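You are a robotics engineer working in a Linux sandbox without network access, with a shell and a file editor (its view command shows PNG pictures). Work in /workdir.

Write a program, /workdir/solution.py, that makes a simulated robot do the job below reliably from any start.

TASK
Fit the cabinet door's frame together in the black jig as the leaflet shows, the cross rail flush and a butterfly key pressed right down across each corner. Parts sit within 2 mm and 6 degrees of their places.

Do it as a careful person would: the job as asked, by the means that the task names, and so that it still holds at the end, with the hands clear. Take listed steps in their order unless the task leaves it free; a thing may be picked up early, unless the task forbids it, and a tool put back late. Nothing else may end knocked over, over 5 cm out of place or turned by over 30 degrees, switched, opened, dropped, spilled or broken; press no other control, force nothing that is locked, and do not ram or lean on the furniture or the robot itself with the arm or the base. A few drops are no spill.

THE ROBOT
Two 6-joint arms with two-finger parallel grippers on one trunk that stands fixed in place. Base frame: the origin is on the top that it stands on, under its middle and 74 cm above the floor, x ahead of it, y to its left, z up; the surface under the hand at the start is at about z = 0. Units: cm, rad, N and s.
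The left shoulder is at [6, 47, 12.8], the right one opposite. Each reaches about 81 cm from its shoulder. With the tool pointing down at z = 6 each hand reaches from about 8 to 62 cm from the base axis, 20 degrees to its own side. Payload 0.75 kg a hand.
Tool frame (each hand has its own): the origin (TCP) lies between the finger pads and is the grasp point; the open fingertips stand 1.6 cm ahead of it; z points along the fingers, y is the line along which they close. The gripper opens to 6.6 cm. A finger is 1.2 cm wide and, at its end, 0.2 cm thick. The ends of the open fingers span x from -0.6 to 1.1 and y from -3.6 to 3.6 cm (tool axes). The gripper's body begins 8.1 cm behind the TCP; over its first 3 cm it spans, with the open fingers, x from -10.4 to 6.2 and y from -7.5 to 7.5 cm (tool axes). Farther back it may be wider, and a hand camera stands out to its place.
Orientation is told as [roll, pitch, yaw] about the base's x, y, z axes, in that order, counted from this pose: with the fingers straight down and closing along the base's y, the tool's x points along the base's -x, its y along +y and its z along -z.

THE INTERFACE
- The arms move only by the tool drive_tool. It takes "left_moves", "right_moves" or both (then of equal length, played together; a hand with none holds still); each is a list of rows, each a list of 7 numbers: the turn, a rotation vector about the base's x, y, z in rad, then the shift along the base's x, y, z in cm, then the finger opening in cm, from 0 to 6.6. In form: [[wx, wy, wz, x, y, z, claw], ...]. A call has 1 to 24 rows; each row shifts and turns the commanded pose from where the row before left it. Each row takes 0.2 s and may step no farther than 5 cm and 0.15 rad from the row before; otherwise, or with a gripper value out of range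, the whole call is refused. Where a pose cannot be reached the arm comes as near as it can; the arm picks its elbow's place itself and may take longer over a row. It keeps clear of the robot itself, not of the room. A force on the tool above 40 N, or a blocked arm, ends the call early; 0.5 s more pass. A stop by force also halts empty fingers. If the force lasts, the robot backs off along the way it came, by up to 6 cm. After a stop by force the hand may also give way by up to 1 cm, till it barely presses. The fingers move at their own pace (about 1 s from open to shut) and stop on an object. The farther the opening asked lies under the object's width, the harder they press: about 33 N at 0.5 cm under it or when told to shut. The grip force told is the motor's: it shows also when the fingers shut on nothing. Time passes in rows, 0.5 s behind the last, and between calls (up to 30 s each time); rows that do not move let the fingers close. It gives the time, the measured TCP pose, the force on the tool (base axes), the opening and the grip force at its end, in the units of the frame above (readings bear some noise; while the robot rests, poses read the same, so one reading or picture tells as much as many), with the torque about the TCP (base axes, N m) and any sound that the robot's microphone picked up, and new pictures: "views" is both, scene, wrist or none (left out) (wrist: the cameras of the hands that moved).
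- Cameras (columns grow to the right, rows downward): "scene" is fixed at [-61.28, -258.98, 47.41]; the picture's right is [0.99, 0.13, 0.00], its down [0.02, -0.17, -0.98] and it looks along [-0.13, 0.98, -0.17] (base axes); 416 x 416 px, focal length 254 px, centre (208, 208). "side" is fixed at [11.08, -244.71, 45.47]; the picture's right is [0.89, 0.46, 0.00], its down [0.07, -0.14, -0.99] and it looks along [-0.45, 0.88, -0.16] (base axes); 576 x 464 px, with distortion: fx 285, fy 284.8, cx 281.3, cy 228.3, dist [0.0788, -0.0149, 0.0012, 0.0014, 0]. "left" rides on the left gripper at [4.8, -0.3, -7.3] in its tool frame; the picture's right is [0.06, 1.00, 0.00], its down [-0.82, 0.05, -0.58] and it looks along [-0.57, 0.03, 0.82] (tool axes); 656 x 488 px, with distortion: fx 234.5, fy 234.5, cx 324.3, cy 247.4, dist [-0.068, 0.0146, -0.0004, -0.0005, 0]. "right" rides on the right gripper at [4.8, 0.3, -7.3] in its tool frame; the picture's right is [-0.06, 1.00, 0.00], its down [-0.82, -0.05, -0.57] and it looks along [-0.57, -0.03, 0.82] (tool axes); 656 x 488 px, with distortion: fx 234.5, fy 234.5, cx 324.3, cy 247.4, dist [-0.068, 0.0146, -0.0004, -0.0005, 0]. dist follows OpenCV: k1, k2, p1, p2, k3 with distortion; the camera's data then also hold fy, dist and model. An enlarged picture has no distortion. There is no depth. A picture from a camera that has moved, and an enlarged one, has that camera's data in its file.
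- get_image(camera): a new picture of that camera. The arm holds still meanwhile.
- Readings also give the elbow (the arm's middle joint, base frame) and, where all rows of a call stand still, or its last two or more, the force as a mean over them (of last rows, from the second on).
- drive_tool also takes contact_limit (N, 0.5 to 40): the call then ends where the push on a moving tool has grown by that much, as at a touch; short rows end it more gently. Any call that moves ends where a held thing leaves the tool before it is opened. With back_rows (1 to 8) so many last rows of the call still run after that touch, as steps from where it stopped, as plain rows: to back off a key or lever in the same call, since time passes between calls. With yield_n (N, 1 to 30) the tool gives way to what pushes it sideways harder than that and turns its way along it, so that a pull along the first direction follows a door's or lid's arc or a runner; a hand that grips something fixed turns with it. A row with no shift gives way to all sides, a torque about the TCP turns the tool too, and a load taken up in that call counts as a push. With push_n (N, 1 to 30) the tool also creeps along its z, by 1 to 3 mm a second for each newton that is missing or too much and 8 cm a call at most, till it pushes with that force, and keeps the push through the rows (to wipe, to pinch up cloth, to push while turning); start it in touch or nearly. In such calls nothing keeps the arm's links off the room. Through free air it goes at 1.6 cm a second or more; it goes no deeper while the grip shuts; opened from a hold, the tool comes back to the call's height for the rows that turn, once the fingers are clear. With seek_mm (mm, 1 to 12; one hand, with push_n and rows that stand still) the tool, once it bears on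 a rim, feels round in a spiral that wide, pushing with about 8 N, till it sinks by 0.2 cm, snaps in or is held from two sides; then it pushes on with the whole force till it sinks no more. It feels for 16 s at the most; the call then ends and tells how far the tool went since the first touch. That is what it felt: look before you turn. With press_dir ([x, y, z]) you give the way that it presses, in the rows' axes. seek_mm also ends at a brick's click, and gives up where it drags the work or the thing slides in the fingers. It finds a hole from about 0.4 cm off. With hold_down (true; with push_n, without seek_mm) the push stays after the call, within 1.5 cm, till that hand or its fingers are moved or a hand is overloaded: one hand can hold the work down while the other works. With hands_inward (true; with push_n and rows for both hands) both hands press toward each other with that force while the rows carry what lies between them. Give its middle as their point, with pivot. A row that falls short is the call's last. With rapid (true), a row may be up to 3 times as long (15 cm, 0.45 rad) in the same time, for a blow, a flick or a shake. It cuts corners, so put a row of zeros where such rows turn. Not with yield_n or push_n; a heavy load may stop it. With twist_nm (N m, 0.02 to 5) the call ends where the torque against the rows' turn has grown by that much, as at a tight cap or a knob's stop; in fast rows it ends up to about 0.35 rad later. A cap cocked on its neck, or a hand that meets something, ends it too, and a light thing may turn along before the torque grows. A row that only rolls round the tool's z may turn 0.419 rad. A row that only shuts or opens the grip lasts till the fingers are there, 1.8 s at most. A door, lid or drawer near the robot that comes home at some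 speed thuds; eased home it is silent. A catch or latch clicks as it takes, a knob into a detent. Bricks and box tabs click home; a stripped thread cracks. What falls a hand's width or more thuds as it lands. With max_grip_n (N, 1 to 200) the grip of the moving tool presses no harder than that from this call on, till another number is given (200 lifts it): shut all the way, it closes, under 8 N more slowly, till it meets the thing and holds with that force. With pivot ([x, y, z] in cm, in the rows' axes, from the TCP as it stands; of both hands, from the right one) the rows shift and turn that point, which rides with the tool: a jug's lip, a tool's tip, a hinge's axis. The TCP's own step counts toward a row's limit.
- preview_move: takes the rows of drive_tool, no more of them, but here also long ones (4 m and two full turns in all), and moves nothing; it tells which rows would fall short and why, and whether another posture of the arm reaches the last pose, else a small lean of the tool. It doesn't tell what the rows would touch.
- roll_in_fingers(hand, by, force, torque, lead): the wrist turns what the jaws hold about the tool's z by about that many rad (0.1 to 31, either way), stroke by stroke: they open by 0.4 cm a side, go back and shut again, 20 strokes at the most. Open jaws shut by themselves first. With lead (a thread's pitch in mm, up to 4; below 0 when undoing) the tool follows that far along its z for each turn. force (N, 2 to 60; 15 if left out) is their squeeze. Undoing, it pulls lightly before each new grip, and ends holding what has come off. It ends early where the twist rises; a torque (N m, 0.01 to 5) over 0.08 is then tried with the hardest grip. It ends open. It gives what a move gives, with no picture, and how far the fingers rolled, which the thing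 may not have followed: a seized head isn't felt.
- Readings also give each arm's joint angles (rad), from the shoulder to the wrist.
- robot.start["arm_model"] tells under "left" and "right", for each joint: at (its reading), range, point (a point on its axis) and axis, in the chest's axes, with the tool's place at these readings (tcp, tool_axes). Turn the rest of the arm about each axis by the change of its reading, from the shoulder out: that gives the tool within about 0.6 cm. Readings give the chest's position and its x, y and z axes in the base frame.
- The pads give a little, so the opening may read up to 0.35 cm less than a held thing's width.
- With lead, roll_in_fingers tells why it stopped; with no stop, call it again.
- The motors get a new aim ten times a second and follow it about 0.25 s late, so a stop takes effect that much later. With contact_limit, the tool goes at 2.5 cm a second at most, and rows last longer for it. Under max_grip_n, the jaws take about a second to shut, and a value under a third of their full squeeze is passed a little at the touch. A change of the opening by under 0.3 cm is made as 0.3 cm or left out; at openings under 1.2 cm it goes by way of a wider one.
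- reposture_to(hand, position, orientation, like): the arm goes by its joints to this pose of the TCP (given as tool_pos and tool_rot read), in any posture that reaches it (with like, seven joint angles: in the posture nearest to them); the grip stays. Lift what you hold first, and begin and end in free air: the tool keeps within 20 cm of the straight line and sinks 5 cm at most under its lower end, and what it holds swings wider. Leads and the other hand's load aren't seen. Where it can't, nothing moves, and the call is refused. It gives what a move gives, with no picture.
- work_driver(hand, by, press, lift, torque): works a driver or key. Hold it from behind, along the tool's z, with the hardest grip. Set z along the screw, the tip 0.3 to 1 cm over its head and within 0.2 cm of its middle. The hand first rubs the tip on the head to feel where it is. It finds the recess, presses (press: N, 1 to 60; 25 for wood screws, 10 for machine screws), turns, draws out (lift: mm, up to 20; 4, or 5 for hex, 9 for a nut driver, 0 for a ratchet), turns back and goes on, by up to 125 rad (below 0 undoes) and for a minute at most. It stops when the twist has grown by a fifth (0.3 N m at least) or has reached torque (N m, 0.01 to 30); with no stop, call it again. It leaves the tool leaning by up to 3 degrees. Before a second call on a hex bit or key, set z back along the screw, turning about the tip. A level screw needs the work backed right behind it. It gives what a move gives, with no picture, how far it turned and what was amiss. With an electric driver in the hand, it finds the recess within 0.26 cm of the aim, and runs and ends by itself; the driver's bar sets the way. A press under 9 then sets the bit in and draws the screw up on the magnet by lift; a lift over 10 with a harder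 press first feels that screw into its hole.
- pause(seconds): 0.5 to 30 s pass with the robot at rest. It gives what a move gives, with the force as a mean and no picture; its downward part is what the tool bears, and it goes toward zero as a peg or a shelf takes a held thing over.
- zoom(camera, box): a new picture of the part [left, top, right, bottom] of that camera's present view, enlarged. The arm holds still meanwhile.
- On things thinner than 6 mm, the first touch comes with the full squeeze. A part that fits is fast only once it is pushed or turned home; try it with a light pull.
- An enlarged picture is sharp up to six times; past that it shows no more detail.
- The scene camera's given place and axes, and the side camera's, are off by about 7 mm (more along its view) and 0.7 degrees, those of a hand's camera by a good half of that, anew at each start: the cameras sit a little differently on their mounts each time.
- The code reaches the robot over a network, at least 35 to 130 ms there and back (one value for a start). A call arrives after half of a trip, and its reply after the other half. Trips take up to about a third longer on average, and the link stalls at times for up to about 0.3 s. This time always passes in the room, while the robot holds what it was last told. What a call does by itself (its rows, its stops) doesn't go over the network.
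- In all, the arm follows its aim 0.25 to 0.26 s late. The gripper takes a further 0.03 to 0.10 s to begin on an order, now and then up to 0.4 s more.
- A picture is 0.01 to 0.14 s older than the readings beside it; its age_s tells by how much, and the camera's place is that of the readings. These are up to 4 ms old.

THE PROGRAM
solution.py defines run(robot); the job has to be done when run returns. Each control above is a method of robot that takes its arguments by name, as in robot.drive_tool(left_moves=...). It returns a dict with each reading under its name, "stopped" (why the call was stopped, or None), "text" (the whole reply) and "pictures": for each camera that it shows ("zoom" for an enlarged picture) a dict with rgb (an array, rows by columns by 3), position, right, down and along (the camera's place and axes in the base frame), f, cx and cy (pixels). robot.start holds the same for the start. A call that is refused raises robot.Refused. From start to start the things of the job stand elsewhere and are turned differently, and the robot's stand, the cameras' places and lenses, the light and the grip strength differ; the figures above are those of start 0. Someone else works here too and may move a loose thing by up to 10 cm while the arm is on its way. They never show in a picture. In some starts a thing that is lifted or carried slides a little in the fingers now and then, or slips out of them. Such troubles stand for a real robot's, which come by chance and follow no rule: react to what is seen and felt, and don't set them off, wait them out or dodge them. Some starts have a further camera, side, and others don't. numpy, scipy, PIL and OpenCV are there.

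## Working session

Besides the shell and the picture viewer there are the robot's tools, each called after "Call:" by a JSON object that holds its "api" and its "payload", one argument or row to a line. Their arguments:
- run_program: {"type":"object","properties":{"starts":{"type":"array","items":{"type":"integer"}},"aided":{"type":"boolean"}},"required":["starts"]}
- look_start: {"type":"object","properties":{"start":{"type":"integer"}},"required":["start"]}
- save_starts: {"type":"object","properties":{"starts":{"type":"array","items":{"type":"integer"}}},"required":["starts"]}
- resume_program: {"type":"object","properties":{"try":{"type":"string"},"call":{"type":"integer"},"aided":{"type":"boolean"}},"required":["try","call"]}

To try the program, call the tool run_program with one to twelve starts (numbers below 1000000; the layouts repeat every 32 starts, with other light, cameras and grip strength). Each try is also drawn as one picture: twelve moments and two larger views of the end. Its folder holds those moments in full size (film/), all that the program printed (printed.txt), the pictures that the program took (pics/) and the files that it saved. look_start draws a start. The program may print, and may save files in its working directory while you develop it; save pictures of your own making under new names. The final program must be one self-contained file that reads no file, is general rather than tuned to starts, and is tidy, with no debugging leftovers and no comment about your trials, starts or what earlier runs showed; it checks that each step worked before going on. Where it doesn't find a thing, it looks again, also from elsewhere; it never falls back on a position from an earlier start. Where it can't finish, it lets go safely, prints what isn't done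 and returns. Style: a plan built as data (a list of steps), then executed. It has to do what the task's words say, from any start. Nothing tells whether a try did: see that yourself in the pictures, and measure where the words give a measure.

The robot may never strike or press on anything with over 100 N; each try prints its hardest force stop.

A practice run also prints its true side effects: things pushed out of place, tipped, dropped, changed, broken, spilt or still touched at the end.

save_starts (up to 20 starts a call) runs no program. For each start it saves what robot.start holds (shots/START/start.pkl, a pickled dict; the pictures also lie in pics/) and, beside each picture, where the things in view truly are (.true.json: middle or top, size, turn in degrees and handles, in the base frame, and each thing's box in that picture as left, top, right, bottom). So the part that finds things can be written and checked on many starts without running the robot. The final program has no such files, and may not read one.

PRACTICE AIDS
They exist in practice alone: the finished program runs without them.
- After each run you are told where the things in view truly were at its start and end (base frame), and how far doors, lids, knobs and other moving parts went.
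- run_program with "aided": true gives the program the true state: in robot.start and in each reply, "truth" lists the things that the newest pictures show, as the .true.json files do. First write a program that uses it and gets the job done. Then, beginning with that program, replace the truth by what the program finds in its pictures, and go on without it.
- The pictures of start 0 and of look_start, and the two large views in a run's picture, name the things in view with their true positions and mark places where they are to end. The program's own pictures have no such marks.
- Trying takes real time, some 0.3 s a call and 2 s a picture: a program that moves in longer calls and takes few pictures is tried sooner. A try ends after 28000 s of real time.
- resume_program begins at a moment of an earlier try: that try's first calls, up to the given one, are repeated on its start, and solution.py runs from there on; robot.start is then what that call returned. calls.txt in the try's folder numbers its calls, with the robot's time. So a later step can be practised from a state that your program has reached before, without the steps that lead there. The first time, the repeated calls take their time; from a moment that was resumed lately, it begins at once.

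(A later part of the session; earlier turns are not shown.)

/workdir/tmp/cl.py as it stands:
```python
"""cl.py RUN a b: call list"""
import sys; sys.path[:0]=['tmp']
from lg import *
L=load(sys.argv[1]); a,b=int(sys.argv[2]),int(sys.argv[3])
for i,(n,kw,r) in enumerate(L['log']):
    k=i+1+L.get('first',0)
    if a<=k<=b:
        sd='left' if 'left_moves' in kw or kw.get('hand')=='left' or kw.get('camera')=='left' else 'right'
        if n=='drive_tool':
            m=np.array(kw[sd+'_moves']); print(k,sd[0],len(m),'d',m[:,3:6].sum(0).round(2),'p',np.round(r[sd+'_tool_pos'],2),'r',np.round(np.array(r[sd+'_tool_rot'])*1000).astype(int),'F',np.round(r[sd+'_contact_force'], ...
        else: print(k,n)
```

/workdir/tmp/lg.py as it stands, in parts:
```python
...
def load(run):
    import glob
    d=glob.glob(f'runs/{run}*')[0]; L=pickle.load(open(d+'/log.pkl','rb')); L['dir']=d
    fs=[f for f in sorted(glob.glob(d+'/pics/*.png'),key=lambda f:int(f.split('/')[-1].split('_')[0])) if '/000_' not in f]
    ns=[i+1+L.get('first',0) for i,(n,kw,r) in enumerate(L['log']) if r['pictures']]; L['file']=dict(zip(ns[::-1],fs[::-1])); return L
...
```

```bash
cd /workdir && grep -v checkpoint runs/034_start0/long.txt | cut -c1-200 | sed -n '14,80p'; python tmp/cl.py 034_start0 138 190 | cut -c1-150
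```

```text
  [125] load w 3.93 R0.81/217 R0.81/217 R0.82/217 -0.009 -0.010 0.001 0.001 -0.000 -0.000
  [125] gauge J0.94/54 0.027 0.003 0.035 -0.001 -0.001 -0.001
  [137] settle True n 10 wig 0 0.2,0.4,15.0 -0.0,0.5,14.3 -0.3,0.4,12.5 -0.6,-0.2,8.9 0.4,0.0,8.1 -0.4,0.2,4.9 -0.3,0.2,1.7 0.1,0.3,0.5 -1 0 -0 F 2 -1 2
  [143] confirm near rail True R0.99/642 R0.99/642 -0.09 -0.02 -0.02 0.018 -0.001 -0.000
[143] left side right cost 1.9 lean 0.30 spot 0.0 
  [147] locate S1.00/230 -0.12 -0.01 0.03 0.00
  [153] locate S1.00/219 -0.02 0.00 -0.01 0.00
  [162] load w 3.89 S0.98/167 S0.98/167 S0.98/167 0.085 0.053 0.060 -0.002 0.002 0.001
  [164] load w 3.89 S0.78/166 S0.78/166 S0.77/166 0.018 -0.007 0.012 -0.002 0.006 -0.000
  [164] gauge J0.93/84 -0.031 0.020 -0.020 0.003 0.002 0.002
[188] SETBACK something is under the right hand
[231] survey cbb tall 3 cal [10, 6]
[231] SETBACK no short side is to be seen
[275] survey sscbbbb tall 2 cal [10, 6]
[275] left side right cost 1.9 lean 0.30 spot 0.0 
  [277] locate S0.98/230 -0.04 0.02 0.06 0.00
  [282] locate S1.00/219 -0.03 -0.01 0.01 -0.00
  [291] load w 3.89 S0.87/168 S0.87/168 S0.87/168 0.035 0.042 0.005 0.004 -0.002 -0.002
  [294] load w 3.89 S0.95/168 S0.96/168 S0.95/168 0.011 0.016 -0.002 0.004 0.001 0.001
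  [294] gauge J0.94/82 -0.016 -0.017 0.036 -0.000 0.002 0.002
  [310] settle True n 16 wig 1 0.4,-0.6,12.9 -0.2,-0.5,11.7 1.6,2.0,6.9 0.4,0.5,6.8 0.3,0.8,3.9 0.4,0.6,3.5 0.7,0.7,0.1* 0.7,0.6,0.1 11 -29 3 F -9 -19 5
  [317] confirm left side True S0.88/485 S0.88/485 -0.11 -0.07 0.00 -0.004 -0.006 0.005
[317] right side right cost 0.0 lean 0.00 spot 0.0 
  [319] locate S1.00/212 -0.08 0.08 -0.06 0.00
  [326] locate S1.00/203 0.02 0.00 0.02 -0.00
  [334] load w 3.89 S0.99/162 S0.99/162 S0.99/162 -0.024 0.040 -0.064 -0.003 0.007 0.001
  [336] load w 3.89 S0.81/161 S0.81/161 S0.81/161 -0.001 -0.000 -0.001 -0.001 -0.000 0.000
  [336] gauge J0.94/70 -0.078 -0.006 0.098 -0.002 0.002 0.003
  [349] settle True n 11 wig 0 0.4,-3.8,15.6 -0.1,0.7,13.4 0.0,0.6,11.3 -0.4,0.4,7.2 -0.1,0.5,6.7 -0.7,-0.2,4.7 -0.7,-0.0,1.9 -0.4,0.1,0.4 19 5 -0 F -0 1 4
  [355] confirm right side True S0.93/330 S0.92/330 -0.07 -0.02 0.10 -0.004 0.003 0.001
[355] cross rail left cost 1.9 lean 0.30 spot 1.5 
  [358] locate C0.94/278 -0.06 -0.14 0.01 -0.01
  [364] locate C0.93/288 0.02 -0.01 -0.02 -0.00
  [373] load w 2.48 C0.84/223 C0.85/221 C0.58/220 -0.053 -0.071 0.058 0.001 -0.001 -0.012
  [375] load w 2.48 C0.85/222 C0.86/222 C0.86/222 -0.001 -0.007 0.002 -0.005 -0.003 -0.002
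  [375] gauge J0.96/53 R1.00/2 R1.00/92 0.129 -0.094 0.018 0.000 0.000 0.006
  [392] settle True n 15 wig 4 0.2,-0.6,9.4 0.1,-0.7,9.4 -0.4,0.2,8.5 0.2,-0.9,6.3* -0.5,0.0,5.8 -0.0,-0.9,3.2* -0.2,-0.5,3.2 -0.2,-0.2,3.0* 10 -6 -1 F -3 7 4
  [398] confirm cross rail False C0.70/588 C0.86/533 -0.28 -0.09 0.35 -0.018 0.063 0.011
  [402] confirm cross rail False C0.71/588 C0.83/588 -0.10 -0.29 0.54 -0.029 0.051 0.006
  [407] confirm cross rail False C0.64/588 C0.77/588 -0.07 -0.28 0.51 -0.027 0.059 0.012
[407] SETBACK the cross rail is not in its place
138 l 2 d [0. 0. 0.] p [28.74 -3.01  3.81] r [  -89  -141 -1454] F [ 2.  -3.3  1.9] w 5.25  
139 l 4 d [ 0.33 -0.3   5.26] p [28.77 -3.13  7.37] r [  -89  -143 -1459] F [ 1.6 -0.5 -4.6] w 5.25  
140 l 24 d [ 4.36  3.25 14.78] p [33.08 -0.49 23.52] r [-187  -16   65] F [-7.3 12.1 -7. ] w 6.6  
141 get_image
142 l 12 d [-4.95 10.08 -5.65] p [28.11  9.66 17.97] r [-751 -225  225] F [ 4.9 -6.6  0.8] w 6.6  
143 get_image
144 l 24 d [-3.19 55.38 13.48] p [25.36 64.88 32.12] r [-61  26 851] F [-1.9 -4.4 -5.9] w 6.6  
145 r 24 d [ 10.2   13.78 -12.35] p [ 34.07 -52.07  20.11] r [  56  192 1449] F [ 1.2 -0.5  2.8] w 5.41  
146 r 24 d [  5.04  18.02 -13.52] p [ 39.11 -34.14   6.61] r [  54  267 3030] F [ 1.2 -0.5  3.1] w 5.41  
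147 get_image
148 r 2 d [-0.11 -0.01 -0.8 ] p [ 38.95 -34.17   5.75] r [  46  274 3026] F [ 2.1 -0.2  3.9] w 5.41  
149 r 2 d [ 0.    0.08 -1.09] p [ 38.97 -34.18   4.69] r [  49  274 3033] F [ 2.  -1.2  2.8] w 5.41  
150 r 2 d [ 0.05  0.11 -0.41] p [ 39.06 -34.02   4.24] r [  49  276 3035] F [ 1.4 -0.4  3.3] w 5.41  
151 r 2 d [-0.06 -0.23 -0.39] p [ 38.92 -34.11   3.89] r [  52  269 3033] F [2.4 0.4 4. ] w 5.41  
152 r 2 d [ 0.02  0.02 -0.15] p [ 38.93 -34.12   3.7 ] r [  54  268 3037] F [0.5 0.3 3.5] w 5.41  
153 get_image
154 r 2 d [-0.21 -0.17 -0.38] p [ 38.84 -34.37   3.38] r [  67  265 3032] F [ 2.4 -0.3  3.6] w 5.41  
155 r 2 d [ 0.22  0.26 -0.41] p [ 39.08 -34.15   2.93] r [  54  274 3028] F [ 2.1 -0.7  3. ] w 5.41  
156 r 2 d [-0.08 -0.   -0.4 ] p [ 38.89 -34.05   2.47] r [  51  267 3032] F [-0.2  0.6  2.9] w 5.41  
157 r 2 d [ 0.19 -0.04 -0.4 ] p [ 39.13 -34.08   2.13] r [  54  277 3039] F [1.4 0.6 4.5] w 5.41  
158 r 2 d [-0.16 -0.07 -0.28] p [ 38.97 -34.18   1.95] r [  58  273 3037] F [1.2 0.5 2.3] w 5.41  
159 r 2 d [ 0.08  0.03 -0.15] p [ 38.92 -34.18   1.69] r [  59  267 3035] F [ 0.7 -0.8  3.7] w 5.41  
160 r 2 d [0. 0. 0.] p [ 39.01 -34.12   1.67] r [  54  276 3033] F [-0.8 -0.4  4.5] w 3.89  
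161 r 6 d [0.48 0.38 6.63] p [ 38.9  -34.17   7.25] r [  53  274 3027] F [-0.5 -0.3 -5.6] w 3.89  
162 get_image
163 r 19 d [-3.7  39.43 -0.29] p [36.02  5.58  7.46] r [   51   286 -3117] F [-2.1 -4.5  0.8] w 3.89  
164 get_image
165 r 2 d [0.09 0.21 0.08] p [36.    5.61  7.04] r [   61   281 -3124] F [-3.2 -8.3  0.2] w 3.89  
166 r 2 d [ 0.17 -0.13  0.56] p [35.85  5.3   5.72] r [   78   272 -3105] F [ 0.2  0.2 -5.4] w 3.89  
167 r 2 d [ 0.39  0.81 -0.2 ] p [36.35  6.4   6.87] r [   14   300 -3136] F [-1.4 -3.  -0.9] w 3.89  
168 r 2 d [-0.78 -1.69 -0.3 ] p [35.6   4.77  6.26] r [   99   260 -3117] F [ 5.8 12.8  0.3] w 3.89  
169 r 2 d [ 0.52  1.11 -0.38] p [36.01  5.74  5.57] r [   54   281 -3114] F [ 2.2  6.4 -2.2] w 3.89  
170 r 2 d [ 0.02 -0.15 -0.14] p [36.03  5.58  5.57] r [   63   281 -3117] F [-4.2 -8.6 -3. ] w 3.89  
171 r 2 d [-0.11 -0.19 -0.13] p [35.97  5.42  5.05] r [   66   279 -3119] F [10.  20.5 -0.6] w 3.89  
172 r 2 d [0.3  0.7  0.01] p [36.2   5.95  5.14] r [   40   292 -3120] F [-0.4 -0.9 -3.5] w 3.89  
173 r 2 d [-0.14 -0.34  0.  ] p [36.14  5.8   5.91] r [   48   288 -3130] F [ -6.1 -12.2  -3.3] w 3.89  
174 r 2 d [-0.42 -0.87 -0.36] p [35.62  5.06  5.17] r [   87   270 -3117] F [ 9.  19.4  0.9] w 3.89  
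175 r 2 d [0.7  0.93 0.02] p [36.19  5.92  5.21] r [   45   302 -3117] F [ 5.  11.3 -0.5] w 3.89  
176 r 2 d [-0.12 -0.31  0.  ] p [36.07  5.49  5.  ] r [   66   295 -3119] F [-1.6 -1.7 -3.3] w 3.89  
177 r 2 d [0.05 0.25 0.  ] p [36.16  5.71  4.83] r [   56   298 -3115] F [-2.5 -6.1 -4.2] w 3.89  
178 r 2 d [-0.06  0.03 -0.  ] p [36.16  5.7   4.87] r [   56   298 -3117] F [ 1.   2.1 -2.8] w 3.89  
179 r 2 d [-0.08 -0.06 -0.  ] p [35.97  5.73  4.9 ] r [   54   290 -3121] F [-3.8 -6.6 -3.9] w 3.89  
180 r 2 d [ 0.07 -0.12 -0.12] p [35.97  5.7   5.24] r [   52   290 -3124] F [ 0.8  3.9 -1.3] w 3.89  
181 r 2 d [-0.07 -0.22 -0.36] p [36.08  5.5   4.6 ] r [   65   293 -3120] F [ 6.6 16.4 -0.9] w 3.89  
182 r 2 d [-0.03 -0.35 -0.01] p [35.97  5.25  4.66] r [   77   290 -3117] F [ 5.6 14.4 -1.2] w 3.89  
183 r 2 d [ 0.12  0.11 -0.05] p [35.97  5.21  4.78] r [   80   288 -3115] F [ -5.1 -11.   -4. ] w 3.89  
184 r 2 d [-0.08 -0.12 -0.13] p [35.96  5.19  4.79] r [   80   288 -3115] F [ 3.7 10.5 -0.3] w 3.89  
185 r 2 d [ 0.04  0.05 -0.14] p [35.98  5.21  4.79] r [   78   290 -3115] F [ 2.4  8.1 -0.5] w 3.89  
186 r 2 d [ 0.03  0.03 -0.14] p [35.99  5.22  4.83] r [   80   290 -3115] F [ -7.6 -14.2  -2.8] w 3.89  
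187 r 2 d [-0.08 -0.21 -0.16] p [35.98  5.19  4.58] r [   84   293 -3110] F [ 5.5 13.   1.2] w 3.89  
188 r 2 d [ 0.15  0.14 -0.  ] p [36.03  5.27  4.85] r [   82   295 -3112] F [ -7.8 -16.5  -1.9] w 3.89  
189 reposture_to
190 r 3 d [0.05 0.18 1.95] p [35.83  5.21  6.1 ] r [   94   283 -3112] F [-3.8 -6.8 -1.4] w 3.89  
```

```bash
cd /workdir && cat > tmp/jl.py <<'E'
"""jl.py RUN a b side: joints"""
import sys; sys.path[:0]=['tmp']
from lg import *
L=load(sys.argv[1]); a,b=int(sys.argv[2]),int(sys.argv[3]); sd=sys.argv[4]
for i,(n,kw,r) in enumerate(L['log']):
    k=i+1+L.get('first',0)
    if a<=k<=b and n=='drive_tool' and sd+'_moves' in kw:
        m=np.array(kw[sd+'_moves']); print(k,len(m),'t %.1f'%r['time'],'d',m.sum(0)[:6].round(3),'q',np.round(np.array(r[sd+'_joint angles'])*1000).astype(int),'z',r[sd+'_tool_pos'][2])
E
python tmp/jl.py 034_start0 161 188 right;  python tmp/jl.py 034_start0 292 310 right; python - <<'E'
import pickle
L=pickle.load(open('/workdir/runs/034_start0/log.pkl','rb'))
print(L['start']['arm_model']['right'])
E
```

```text
161 6 t 240.8 d [ 0.016 -0.023  0.004  0.48   0.382  6.626] q [  483     3     0  2143  -272   815 -2368] z 7.25
163 19 t 245.2 d [-0.008  0.01   0.136 -3.702 39.43  -0.287] q [ 1143  1056     0   375  -279  1628 -2044] z 7.46
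165 2 t 246.4 d [ 0.003  0.002 -0.007  0.093  0.213  0.08 ] q [ 1143  1110     0   281  -281  1681 -2049] z 7.04
166 2 t 247.4 d [ 0.014 -0.006 -0.     0.166 -0.129  0.556] q [ 1143  1063     0   417  -279  1607 -2042] z 5.72
167 2 t 248.4 d [ 0.043 -0.02  -0.006  0.388  0.809 -0.195] q [ 1143  1077     0   353  -279  1593 -2025] z 6.87
168 2 t 249.3 d [-0.089  0.041  0.001 -0.784 -1.687 -0.298] q [ 1143  1063     0   400  -279  1653 -2037] z 6.26
169 2 t 250.3 d [ 0.056 -0.027  0.005  0.521  1.111 -0.382] q [ 1143  1056     0   435  -278  1573 -2030] z 5.57
170 2 t 251.2 d [-0.007 -0.001 -0.004  0.015 -0.151 -0.137] q [ 1143  1059     0   431  -281  1583 -2028] z 5.57
171 2 t 252.3 d [-0.01   0.006 -0.001 -0.112 -0.19  -0.133] q [ 1143  1049     0   468  -281  1562 -2018] z 5.05
172 2 t 253.3 d [ 0.036 -0.016  0.002  0.298  0.7    0.01 ] q [ 1143  1052     0   459  -281  1539 -2018] z 5.14
173 2 t 254.2 d [-0.017  0.007 -0.003 -0.14  -0.342  0.002] q [ 1143  1061     0   415  -281  1581 -2019] z 5.91
174 2 t 255.2 d [-0.046  0.022  0.003 -0.419 -0.873 -0.356] q [ 1147  1045     0   471  -283  1587 -2018] z 5.17
175 2 t 256.1 d [ 0.048 -0.037  0.001  0.702  0.929  0.022] q [ 1147  1045     0   473  -293  1532 -2014] z 5.21
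176 2 t 257.1 d [-0.015  0.006 -0.004 -0.121 -0.306  0.005] q [ 1147  1045     0   476  -295  1550 -2014] z 5.0
177 2 t 258.1 d [ 0.013 -0.002  0.001  0.045  0.253  0.001] q [ 1147  1045     0   487  -293  1531 -2012] z 4.83
178 2 t 259.0 d [ 0.002  0.003 -0.002 -0.061  0.028 -0.001] q [ 1147  1044     0   487  -293  1531 -2012] z 4.87
179 2 t 260.0 d [-0.003  0.004 -0.001 -0.08  -0.061 -0.   ] q [ 1147  1045     0   482  -286  1539 -2011] z 4.9
180 2 t 260.9 d [-0.006 -0.003 -0.     0.069 -0.117 -0.124] q [ 1147  1045     0   471  -286  1548 -2011] z 5.24
181 2 t 261.9 d [-0.013  0.004  0.002 -0.073 -0.219 -0.362] q [ 1147  1038     0   506  -293  1529 -2005] z 4.6
182 2 t 262.9 d [-0.019  0.001  0.001 -0.027 -0.355 -0.008] q [ 1147  1040     0   503  -295  1545 -2011] z 4.66
183 2 t 263.8 d [ 0.006 -0.006  0.001  0.12   0.115 -0.048] q [ 1147  1044     0   490  -295  1553 -2014] z 4.78
184 2 t 264.8 d [-0.007  0.004  0.001 -0.076 -0.122 -0.129] q [ 1147  1040     0   497  -295  1552 -2014] z 4.79
185 2 t 265.8 d [ 0.002 -0.002  0.001  0.037  0.048 -0.137] q [ 1147  1040     0   497  -295  1550 -2014] z 4.79
186 2 t 266.8 d [ 0.001 -0.001  0.001  0.028  0.026 -0.139] q [ 1147  1044     0   490  -295  1555 -2014] z 4.83
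187 2 t 267.8 d [-0.011  0.004  0.001 -0.083 -0.207 -0.163] q [ 1148  1037     0   510  -302  1541 -2012] z 4.58
188 2 t 268.7 d [ 0.008 -0.008 -0.002  0.146  0.142 -0.001] q [ 1148  1044     0   490  -302  1553 -2014] z 4.85
292 24 t 431.9 d [ 0.021  0.047  1.696 12.555 41.955 -1.046] q [  777   358     0  1676  -333  1110 -1689] z 6.38
293 12 t 434.9 d [-0.004  0.022  0.535 -5.564 25.604 -0.913] q [ 1136  1002     0   546  -279  1539 -2011] z 5.42
295 2 t 436.0 d [ 0.079  0.009  0.018 -0.17   1.607  0.004] q [ 1136  1019     0   520  -234  1482 -2016] z 5.13
296 2 t 436.9 d [-0.027 -0.011 -0.008  0.209 -0.556  0.031] q [ 1136  1023     0   515  -248  1510 -2018] z 5.1
297 2 t 437.9 d [-0.009  0.001 -0.001 -0.012 -0.178  0.007] q [ 1136  1021     0   518  -248  1511 -2018] z 5.1
298 2 t 438.9 d [-0.001 -0.004 -0.002  0.076 -0.021  0.002] q [ 1136  1021     0   522  -257  1506 -2018] z 5.02
299 2 t 439.8 d [ 0.008 -0.    -0.002  0.008  0.136 -0.005] q [ 1136  1030     0   503  -257  1517 -2019] z 5.06
300 2 t 440.8 d [-0.009  0.006 -0.002 -0.119 -0.185  0.006] q [ 1136  1026     0   515  -257  1518 -2018] z 4.88
301 2 t 441.8 d [-0.011 -0.006 -0.002  0.117 -0.207 -0.114] q [ 1136  1028     0   506  -257  1529 -2019] z 5.02
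302 2 t 442.7 d [-0.013  0.004 -0.001 -0.065 -0.251 -0.208] q [ 1136  1028     0   506  -264  1534 -2019] z 5.06
303 2 t 443.8 d [-0.004  0.002  0.001 -0.037 -0.071 -0.241] q [ 1136  1026     0   524  -265  1522 -2018] z 4.65
304 2 t 444.7 d [ 0.008 -0.005 -0.001  0.104  0.165 -0.254] q [ 1138  1038     0   504  -267  1534 -2019] z 4.54
305 2 t 445.7 d [-0.025  0.012  0.    -0.224 -0.481 -0.228] q [ 1140  1033     0   529  -271  1527 -2018] z 4.07
306 2 t 446.6 d [ 0.029 -0.018  0.002  0.344  0.585 -0.264] q [ 1138  1033     0   529  -267  1518 -2016] z 4.06
307 2 t 447.6 d [-0.01   0.014  0.003 -0.269 -0.172 -0.247] q [ 1138  1030     0   546  -267  1504 -2014] z 3.76
308 2 t 448.6 d [ 0.011 -0.004  0.001  0.076  0.221 -0.255] q [ 1138  1033     0   541  -267  1508 -2014] z 3.73
309 11 t 451.3 d [-0.011  0.007  0.001 -0.137 -0.205 -0.094] q [ 1136  1030     0   559  -265  1492 -2012] z 3.39
310 2 t 452.3 d [ 0.014 -0.005  0.001  0.102  0.283 -0.257] q [ 1136  1028     0   564  -264  1489 -2012] z 3.38
{'at': [0.67317, -0.02478, 0.0, 1.64026, 0.00017, 1.54531, 0.66706], 'range': [[-3.05433, 3.05433], [-1.81514, 1.22173], [0.0, 0.0], [0.03491, 3.10669], [-3.05433, 3.05433], [-1.8326, 2.19911], [-3.05433, 3.05433]], 'point': [[6.0, -47.0, -4.8], [6.0, -47.0, 0.0], [6.0, -47.0, 0.0], [10.07, -43.75, 30.14], [25.69, -31.3, 29.25], [33.5, -25.07, 28.8], [33.34, -25.19, 18.33]], 'axis': [[0.0, 0.0, 1.0], [-0.6235, 0.7818, 0.0], [0.0, 0.0, 0.0], [-0.6235, 0.7818, 0.0], [0.7811, 0.6229, -0.0446], [-0.6235, 0.7818, 0.0002], [-0.0152, -0.0118, -0.9998]], 'slides': [False, False, False, False, False, False, False], 'tcp': [33.21, -25.3, 8.83], 'tool_axes': [[-0.9999, -0.0053, 0.0144], [-0.0055, 0.9999, -0.0117], [-0.0144, -0.0118, -0.9998]]}
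```

```bash
cd /workdir && python tmp/cl.py 034_start0 189 240 | cut -c1-170 | grep -v get_image | sed -n '1,9p;24,32p'; grep -v checkpoint runs/034_start2/long.txt | cut -c1-200 | sed -n '34,80p'; python tmp/cl.py 034_start1 186 194
```

```text
189 reposture_to
190 r 3 d [0.05 0.18 1.95] p [35.83  5.21  6.1 ] r [   94   283 -3112] F [-3.8 -6.8 -1.4] w 3.89  
191 r 24 d [  9.85 -48.12  13.07] p [ 46.15 -42.54  19.69] r [  59  187 1197] F [10.8  2.6  1.8] w 3.89  
192 r 23 d [-22.21 -23.1   12.15] p [ 23.99 -65.7   32.18] r [ -12   49 -782] F [ 0.3 -0.6 -4. ] w 3.89  
193 l 24 d [ 17.73 -51.39  -1.75] p [43.02 13.8  30.03] r [-239 -134   88] F [-9.6  8.8 -8.2] w 6.6  
194 l 1 d [0. 0. 0.] p [43.04 13.79 30.06] r [-239 -136   89] F [-9.6 10.1 -7.5] w 6.6  
196 l 8 d [-15.41  -2.47   1.49] p [27.9  10.9  31.13] r [-92  28  63] F [  7.4 -10.1   7.2] w 6.6  
198 l 6 d [-8.15  1.56 -1.84] p [19.93 12.48 29.5 ] r [ 21 370  68] F [ 6.  -9.   4.5] w 6.6  
200 l 9 d [ 0.19 15.45 -0.69] p [19.76 27.9  29.39] r [  1 363  72] F [ 4.5 -6.7  4.1] w 6.6  
228 r 9 d [-17.08  -0.63  -0.46] p [ 29.94 -59.77  30.89] r [14 51 19] F [ 6.5 -1.4  3.6] w 3.89  
230 r 6 d [-9.6  -5.61 -1.81] p [ 20.41 -65.48  29.4 ] r [ 31 344  14] F [ 4.9 -3.3  3.3] w 3.89  
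232 reposture_to
233 r 3 d [-0.11  0.13  2.11] p [ 20.24 -65.15  32.01] r [ 42 347  12] F [-3.6  4.3 -6. ] w 3.89  
234 r 24 d [ 18.89  19.28 -19.28] p [ 31.17 -59.86  22.27] r [  68  319 1199] F [ 1.7 -0.3  0.5] w 0.0 stopped in row 14 (right hand): the held thing left the tool; the c
235 r 24 d [-7.32 -6.04 10.37] p [ 23.95 -65.83  32.38] r [ -26   49 -784] F [-2.4  3.1 -4.7] w 0.0  
236 r 1 d [0. 0. 0.] p [ 23.95 -65.84  32.4 ] r [ -26   49 -784] F [-2.7  2.9 -5.2] w 0.0  
237 l 24 d [ 17.78 -51.16  -1.49] p [42.65 14.04 30.29] r [-246 -134   82] F [-8.2  8.7 -7.3] w 6.6  
238 l 1 d [0. 0. 0.] p [42.67 14.04 30.3 ] r [-246 -134   82] F [-8.3  8.4 -6.4] w 6.6  
[242] cross rail left cost 1.0 lean 0.00 spot 0.0 RELAY
  [246] locate C0.93/294 -0.04 0.03 0.04 -0.00
  [253] locate C0.90/271 0.02 0.05 -0.04 0.00
[261] SETBACK the left arm was stopped (stopped in row 5 (left hand): the held thing left the tool; the commanded pose is now the measured one)
[302] survey cbbbb tall 2 cal [6, 14]
[302] cross rail left cost 1.0 lean 0.00 spot 0.0 RELAY
  [306] locate C0.89/294 0.01 0.06 -0.04 -0.00
  [312] locate C0.91/267 -0.02 0.02 0.03 0.00
  [321] load w 2.48 C0.72/191 C0.87/187 C0.87/187 0.141 0.078 0.051 -0.004 -0.006 0.005
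  [323] load w 2.48 C0.89/186 C0.89/186 C0.89/186 -0.002 0.000 -0.006 0.001 0.001 0.001
  [340] settle True n 15 wig 0 -0.3,0.8,7.0 -0.1,-0.9,7.0 0.1,-1.0,6.8 0.2,0.2,6.7 -0.7,0.3,5.7 0.4,-0.6,3.7 -0.0,-0.2,1.4 -0.5,-0.3,1.1 2 0 -0 F 0 -5 8
[342] cross rail right cost 0.0 lean 0.00 spot 0.0 
  [347] locate C0.87/276 -0.03 0.07 0.20 0.00
  [353] locate C0.85/266 0.01 -0.02 0.01 0.00
  [361] load w 2.48 C0.87/178 C0.87/179 C0.87/179 -0.011 -0.049 -0.006 0.002 -0.004 -0.000
  [363] load w 2.48 C0.70/181 C0.84/187 C0.89/187 0.007 -0.032 -0.527 0.004 -0.012 0.006
  [363] gauge J0.77/92 R1.00/5 R1.00/95 -0.052 0.048 -0.007 0.000 0.000 0.002
  [378] settle True n 13 wig 0 -0.0,0.0,14.1 -0.3,-0.0,11.2 -0.1,-0.0,8.8 -0.1,0.3,6.5 -0.1,-0.2,4.1 -0.1,-0.1,2.1 -0.1,-0.2,0.1 -0.0,0.0,-0.7 2 -5 1 F -0 -0 6
  [384] confirm cross rail True C0.83/588 C0.83/588 0.08 -0.08 0.04 -0.024 0.004 -0.002
[384] far left key right cost 0.0 lean 0.00 spot 0.0 
  [386] locate K1.00/122 0.05 0.10 -0.03 0.00
  [392] locate K1.00/122 0.01 -0.01 -0.00 0.00
  [401] load w 2.89 K0.94/70 K0.93/70 K0.94/69 -0.060 -0.073 -0.043 -0.002 0.001 0.008
  [404] load w 2.89 K0.99/70 K0.99/70 K0.99/70 -0.003 0.018 0.003 -0.002 0.000 -0.000
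  [404] gauge J0.81/52 R1.00/174 S0.98/143 0.050 0.061 0.061 0.000 0.000 0.018
  [415] settle True n 9 wig 0 0.4,-0.9,16.0 0.4,0.4,15.8 0.3,0.3,13.0 0.2,1.2,10.1 -0.2,-1.1,8.6 -0.2,-0.5,7.1 -0.2,-0.0,5.2 -0.2,0.1,5.2 -5 0 -0 F -0 -0 9
  [443] settle False n 23 wig 14 0.0,-2.3,2.7* -0.8,-0.5,2.9* -0.7,-0.4,2.9* 0.6,3.3,2.9* 0.7,-0.3,3.0* -0.5,-2.0,2.7* -0.9,-0.2,3.0* -0.9,-0.2,3.0* -9 -11 -2 F 2 2 12
[444] SETBACK the far left key does not go right down
[488] survey bbb tall 2 cal [6, 16]
[488] far left key right cost 0.0 lean 0.00 spot 0.0 
  [491] locate K0.93/122 0.01 0.08 -0.10 0.01
  [496] locate K0.98/122 0.01 0.00 0.01 0.01
  [504] load w 2.89 K0.93/80 K0.94/80 K0.94/80 0.055 -0.173 0.103 0.004 0.002 -0.001
  [508] load w 2.89 K1.00/79 K1.00/79 K1.00/79 0.008 0.035 0.011 -0.011 0.002 0.001
  [508] gauge J0.72/54 R0.95/177 S0.97/148 -0.039 -0.043 0.082 0.000 0.000 0.006
[519] SETBACK something is under the right hand
  [525] load w 2.89 K0.95/80 K0.93/80 K0.93/80 -0.012 -0.032 0.001 0.017 -0.000 0.002
  [538] settle True n 11 wig 0 0.6,-0.9,9.0 -0.1,0.9,7.0 -0.7,1.3,5.0 -0.5,0.9,5.1 -0.2,0.5,5.0 0.7,-0.9,4.5 1.0,-1.1,2.6 0.4,-0.6,1.4 -3 -0 1 F 2 -1 4
186 r 19 d [-15.93 -27.15   9.11] p [ 24.35 -65.58  31.62] r [   2   38 -777] F [ 0.5  0.6 -4.8] w 5.21  
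187 l 24 d [  7.05 -51.07 -13.77] p [32.88 15.02 17.76] r [  -56   -54 -1457] F [-6.2  6.  -2.7] w 5.41  
188 l 18 d [-24.74 -15.29 -11.36] p [ 8.55 -0.63  6.79] r [  -40   -61 -2342] F [-0.6 -1.8  3.6] w 5.41  
189 get_image
190 l 2 d [-0.19  0.13 -0.88] p [ 8.46 -0.45  5.86] r [  -42   -54 -2313] F [ 1.  -0.7  2.7] w 5.41  
191 l 2 d [-0.11 -0.02 -1.01] p [ 8.39 -0.41  4.92] r [  -42   -54 -2313] F [ 0.6 -0.3  2.3] w 5.41  
192 l 2 d [-0.1  -0.02 -0.39] p [ 8.31 -0.42  4.64] r [  -42   -54 -2313] F [ 0.4 -1.8  3.7] w 5.41  
193 l 2 d [ 0.08  0.07 -0.41] p [ 8.3  -0.41  4.62] r [  -42   -54 -2313] F [ 0.2 -1.1  4. ] w 5.41  
194 reposture_to
```

```bash
cd /workdir && python tmp/ov.py 034_start0 358 402 0.9 3
```

```text
(no output)
```

View /workdir/tmp/a.png

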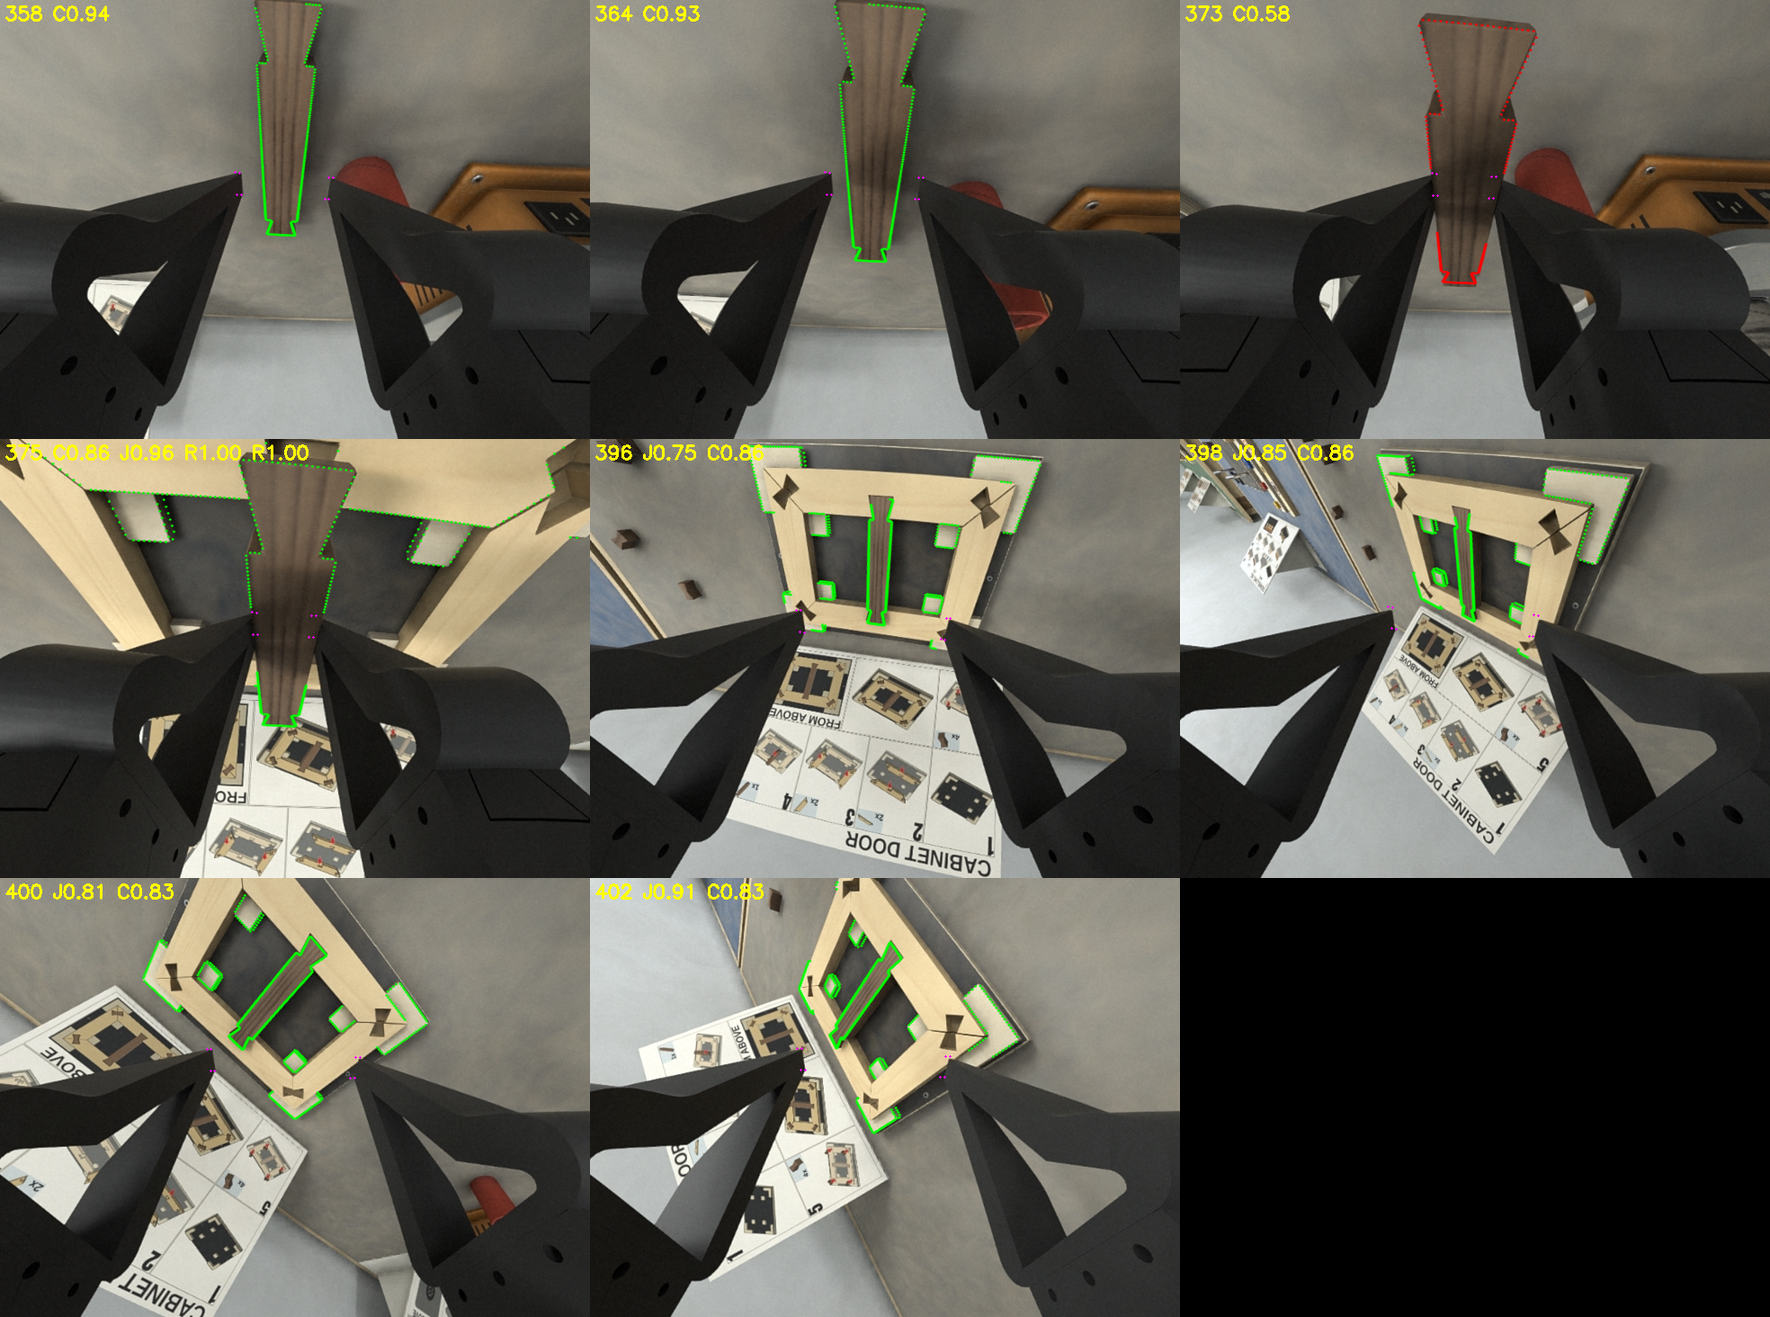

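```bash
cd /workdir && cat > tmp/tr.py <<'E'
"""tr.py RUN [word]: changes of the true state"""
import sys; sys.path[:0]=['tmp']
from lg import *
L=load(sys.argv[1]); w=sys.argv[2] if len(sys.argv)>2 else ''; seen=set()
for i,r in enumerate([L['start']]+[r for _,_,r in L['log']]):
    t=r.get('truth')
    if not t: continue
    for x in (t['things'] if isinstance(t,dict) else t):
        k=(x['name'],tuple(x['centre']))
        if k not in seen and w in x['name'] and ('maple' in x['name'] or 'walnut' in x['name']) and 'guide' not in x['name']:
            seen.add(k); print(i+L.get('first',0),{a:b for a,b in x.items() if a not in ('box','boxes','box_px','size')} if len(sys.argv)>3 else (x['name'],x['centre'],[v for a,v in x.items() if 'turn' in a or 'yaw' in a or 'tilt' in a]))
E
python tmp/tr.py 034_start2 key 1 | tail -9; python tmp/tr.py 034_start0 side | tail -12;  python tmp/cl.py 034_start2 405 444 | cut -c1-130; python tmp/ov.py 034_start2 392 404 0.9 3
```

```text
529 {'name': 'walnut butterfly key', 'centre': [51.6, -69.9, 2.6], 'yaw': -156.0, 'tilt': 1, 'foot_top_z': [1.6, 3.7]}
530 {'name': 'walnut butterfly key', 'centre': [51.5, -69.8, 2.2], 'yaw': -156.0, 'tilt': 1, 'foot_top_z': [1.2, 3.2]}
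531 {'name': 'walnut butterfly key', 'centre': [51.7, -69.8, 1.8], 'yaw': -156.0, 'tilt': 1, 'foot_top_z': [0.8, 2.8]}
532 {'name': 'walnut butterfly key', 'centre': [51.5, -69.7, 1.6], 'yaw': -156.0, 'tilt': 1, 'foot_top_z': [0.6, 2.6]}
533 {'name': 'walnut butterfly key', 'centre': [51.5, -69.7, 1.4], 'yaw': -156.0, 'tilt': 1, 'foot_top_z': [0.4, 2.4]}
535 {'name': 'walnut butterfly key', 'centre': [51.6, -69.7, 1.4], 'yaw': -156.0, 'tilt': 1, 'foot_top_z': [0.4, 2.4]}
536 {'name': 'walnut butterfly key', 'centre': [51.7, -69.8, 1.4], 'yaw': -156.0, 'tilt': 1, 'foot_top_z': [0.3, 2.4]}
537 {'name': 'walnut butterfly key', 'centre': [51.7, -69.8, 1.2], 'yaw': -156.0, 'tilt': 1, 'foot_top_z': [0.2, 2.2]}
538 {'name': 'walnut butterfly key', 'centre': [51.7, -69.7, 1.0], 'yaw': -156.0, 'tilt': 1, 'foot_top_z': [0.0, 2.1]}
339 ('short maple side', [36.1, -16.3, 4.9], [0.0, 0])
340 ('short maple side', [35.9, -16.3, 4.7], [0.0, 0])
341 ('short maple side', [36.0, -16.2, 4.3], [0.0, 0])
342 ('short maple side', [36.0, -16.4, 4.0], [0.0, 0])
343 ('short maple side', [36.0, -16.0, 3.8], [0.0, 1])
344 ('short maple side', [36.0, -16.0, 3.6], [0.0, 1])
345 ('short maple side', [36.0, -16.0, 3.2], [0.0, 1])
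346 ('short maple side', [36.0, -16.0, 3.1], [0.0, 1])
347 ('short maple side', [35.9, -16.0, 2.9], [0.0, 1])
348 ('short maple side', [35.9, -16.0, 2.7], [0.0, 1])
349 ('short maple side', [35.9, -16.0, 2.5], [0.0, 1])
350 ('short maple side', [35.9, -16.0, 2.4], [0.0, 0])
405 r 2 d [-0.04 -0.51  0.22] p [ 43.23 -14.1    7.41] r [ 73  11 745] F [ 8.6  8.7 -1.1] w 2.89  
406 r 2 d [-0.16  0.03 -1.71] p [ 43.26 -14.05   6.94] r [ 73   5 743] F [1.1 0.8 2.5] w 2.89  
407 r 2 d [-0.1  -0.16 -0.4 ] p [ 43.15 -14.36   6.38] r [ 66  21 745] F [-2.8 -2.2  1.7] w 2.89  
408 r 2 d [ 0.09  0.19 -0.12] p [ 43.27 -14.08   6.26] r [ 72   9 745] F [0.5 0.7 2. ] w 2.89  
409 r 2 d [-0.07 -0.12 -0.04] p [ 43.19 -14.16   6.24] r [ 72  12 745] F [-0.9 -1.   1.6] w 2.89  
410 r 2 d [ 0.09  0.06 -0.25] p [ 43.21 -14.15   5.96] r [ 72  16 745] F [-1.9 -1.5  1.4] w 2.89  
411 r 2 d [-0.08 -0.08 -0.25] p [ 43.15 -14.22   5.67] r [ 71  15 744] F [2.2 2.  3.4] w 2.89  
412 r 2 d [ 0.2   0.15 -0.25] p [ 43.32 -14.11   5.52] r [ 70   5 744] F [2.5 2.4 4.4] w 2.89  
413 r 2 d [-0.17 -0.09 -0.25] p [ 43.28 -14.15   5.37] r [ 70   7 744] F [0.7 1.2 2.7] w 2.89  
414 r 2 d [-0.04 -0.01 -0.25] p [ 43.25 -14.19   5.18] r [ 70   5 742] F [5.3 4.2 8.4] w 2.89  
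415 r 2 d [ 0.08  0.09 -0.25] p [ 43.24 -14.19   5.18] r [ 70   5 742] F [-0.4 -0.1  9.3] w 2.89  
416 r 2 d [0. 0. 0.] p [ 42.97 -13.85   5.18] r [ 72   3 749] F [-4.6 -1.9  8.5] w 4.14  
417 r 4 d [0.02 0.57 5.59] p [ 43.07 -13.79   8.69] r [ 71   0 754] F [ 0.6  0.1 -4.7] w 4.18  
418 r 2 d [0. 0. 0.] p [ 43.08 -13.78   8.95] r [ 71   0 754] F [-0.7 -1.  -4.2] w 1.78  
419 r 2 d [ 0.09 -0.78 -2.27] p [ 43.17 -14.07   8.14] r [ 71   4 756] F [0.2 1.4 4. ] w 1.78  
420 r 2 d [ 0.07 -0.04 -1.03] p [ 43.31 -14.17   7.08] r [ 71   4 756] F [0.7 0.6 2.8] w 1.78  
421 r 2 d [-0.    0.01 -0.4 ] p [ 43.26 -14.23   6.58] r [ 72  10 754] F [-1.6 -0.6  2.5] w 1.78  
422 r 2 d [ 0.03  0.06 -0.29] p [ 43.34 -14.19   6.37] r [ 71   7 752] F [-0.3 -0.2  2.5] w 1.78  
423 r 2 d [-0.09 -0.04 -0.14] p [ 43.29 -14.24   6.16] r [ 71   9 752] F [1.9 1.6 2. ] w 1.78  
424 r 2 d [0.08 0.1  0.  ] p [ 43.28 -14.26   6.03] r [ 71  12 752] F [-2.8 -2.5  2. ] w 1.78  
425 r 2 d [0.04 0.07 0.  ] p [ 43.32 -14.05   6.01] r [ 77   2 754] F [1.1 0.8 1.5] w 1.78  
426 r 2 d [ 0.03 -0.08 -0.01] p [ 43.41 -14.13   5.97] r [ 71   2 749] F [3.  2.3 3.1] w 1.78  
427 r 2 d [-0.06 -0.01  0.  ] p [ 43.3  -14.22   5.99] r [ 71  11 749] F [-2.5 -1.7  1. ] w 1.78  
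428 r 2 d [-0.    0.   -0.25] p [ 43.3  -14.22   5.98] r [ 71  11 749] F [-1.9 -1.1  3. ] w 1.78  
429 r 2 d [-0.08 -0.05 -0.25] p [ 43.33 -14.2    5.97] r [ 71   9 749] F [4.3 4.  6.4] w 1.78  
430 r 11 d [-0.11 -0.06 -0.1 ] p [ 43.31 -14.22   5.98] r [ 73   5 756] F [-3.4 -1.8  4.5] w 1.78  
431 r 11 d [ 0.04  0.1  -0.1 ] p [ 43.38 -14.19   5.98] r [ 77   0 754] F [2.6 2.1 9.5] w 1.78  
432 r 11 d [-0.11  0.05 -0.09] p [ 43.39 -14.21   6.  ] r [ 88  -2 750] F [2.8 2.8 8.3] w 1.78  
433 r 11 d [-0.15  0.15 -0.09] p [ 43.38 -14.2    6.02] r [ 98  -4 756] F [-0.2 -0.3  8. ] w 1.78  
434 r 11 d [-0.12  0.07 -0.09] p [ 43.17 -14.27   6.01] r [ 96   7 754] F [-0.4 -1.8 12. ] w 1.78  
435 r 11 d [ 0.18 -0.09 -0.11] p [ 43.28 -14.11   5.98] r [ 87  -5 758] F [ 0.6  0.2 13.1] w 1.78  
436 r 11 d [ 0.15 -0.21 -0.11] p [ 43.46 -14.07   5.95] r [ 77 -12 750] F [ 1.6  0.6 11.1] w 1.78  
437 r 11 d [-0.09 -0.19 -0.1 ] p [ 43.4  -14.25   5.97] r [ 77  -9 745] F [ 1.6  2.  11. ] w 1.78  
438 r 11 d [-0.02  0.16  0.01] p [ 43.41 -14.26   5.98] r [ 84  -7 749] F [ 2.8  2.5 12.7] w 1.78  
439 r 11 d [-0.18  0.07  0.01] p [ 43.11 -14.39   5.98] r [ 89  11 752] F [ 1.1  0.9 14.3] w 1.78  
440 r 11 d [ 0.15  0.07 -0.  ] p [ 43.3  -14.15   5.98] r [ 80  -4 752] F [ 1.1  0.3 14.1] w 1.78  
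441 r 11 d [ 0.1  -0.22 -0.01] p [ 43.45 -14.11   5.94] r [ 68 -10 754] F [-1.4 -1.3  9.2] w 1.81  
442 r 11 d [-0.03 -0.16 -0.  ] p [ 43.38 -14.25   5.97] r [ 72  -4 749] F [-2.  -0.7  8.3] w 1.78  
443 r 11 d [-0.08  0.15  0.01] p [ 43.4  -14.27   5.98] r [ 81  -4 749] F [ 1.5  2.1 12.2] w 1.78  
444 r 4 d [0.61 0.37 5.72] p [ 43.44 -14.25   9.09] r [ 82  -6 752] F [ 0.   0.9 -5.7] w 1.78  
```

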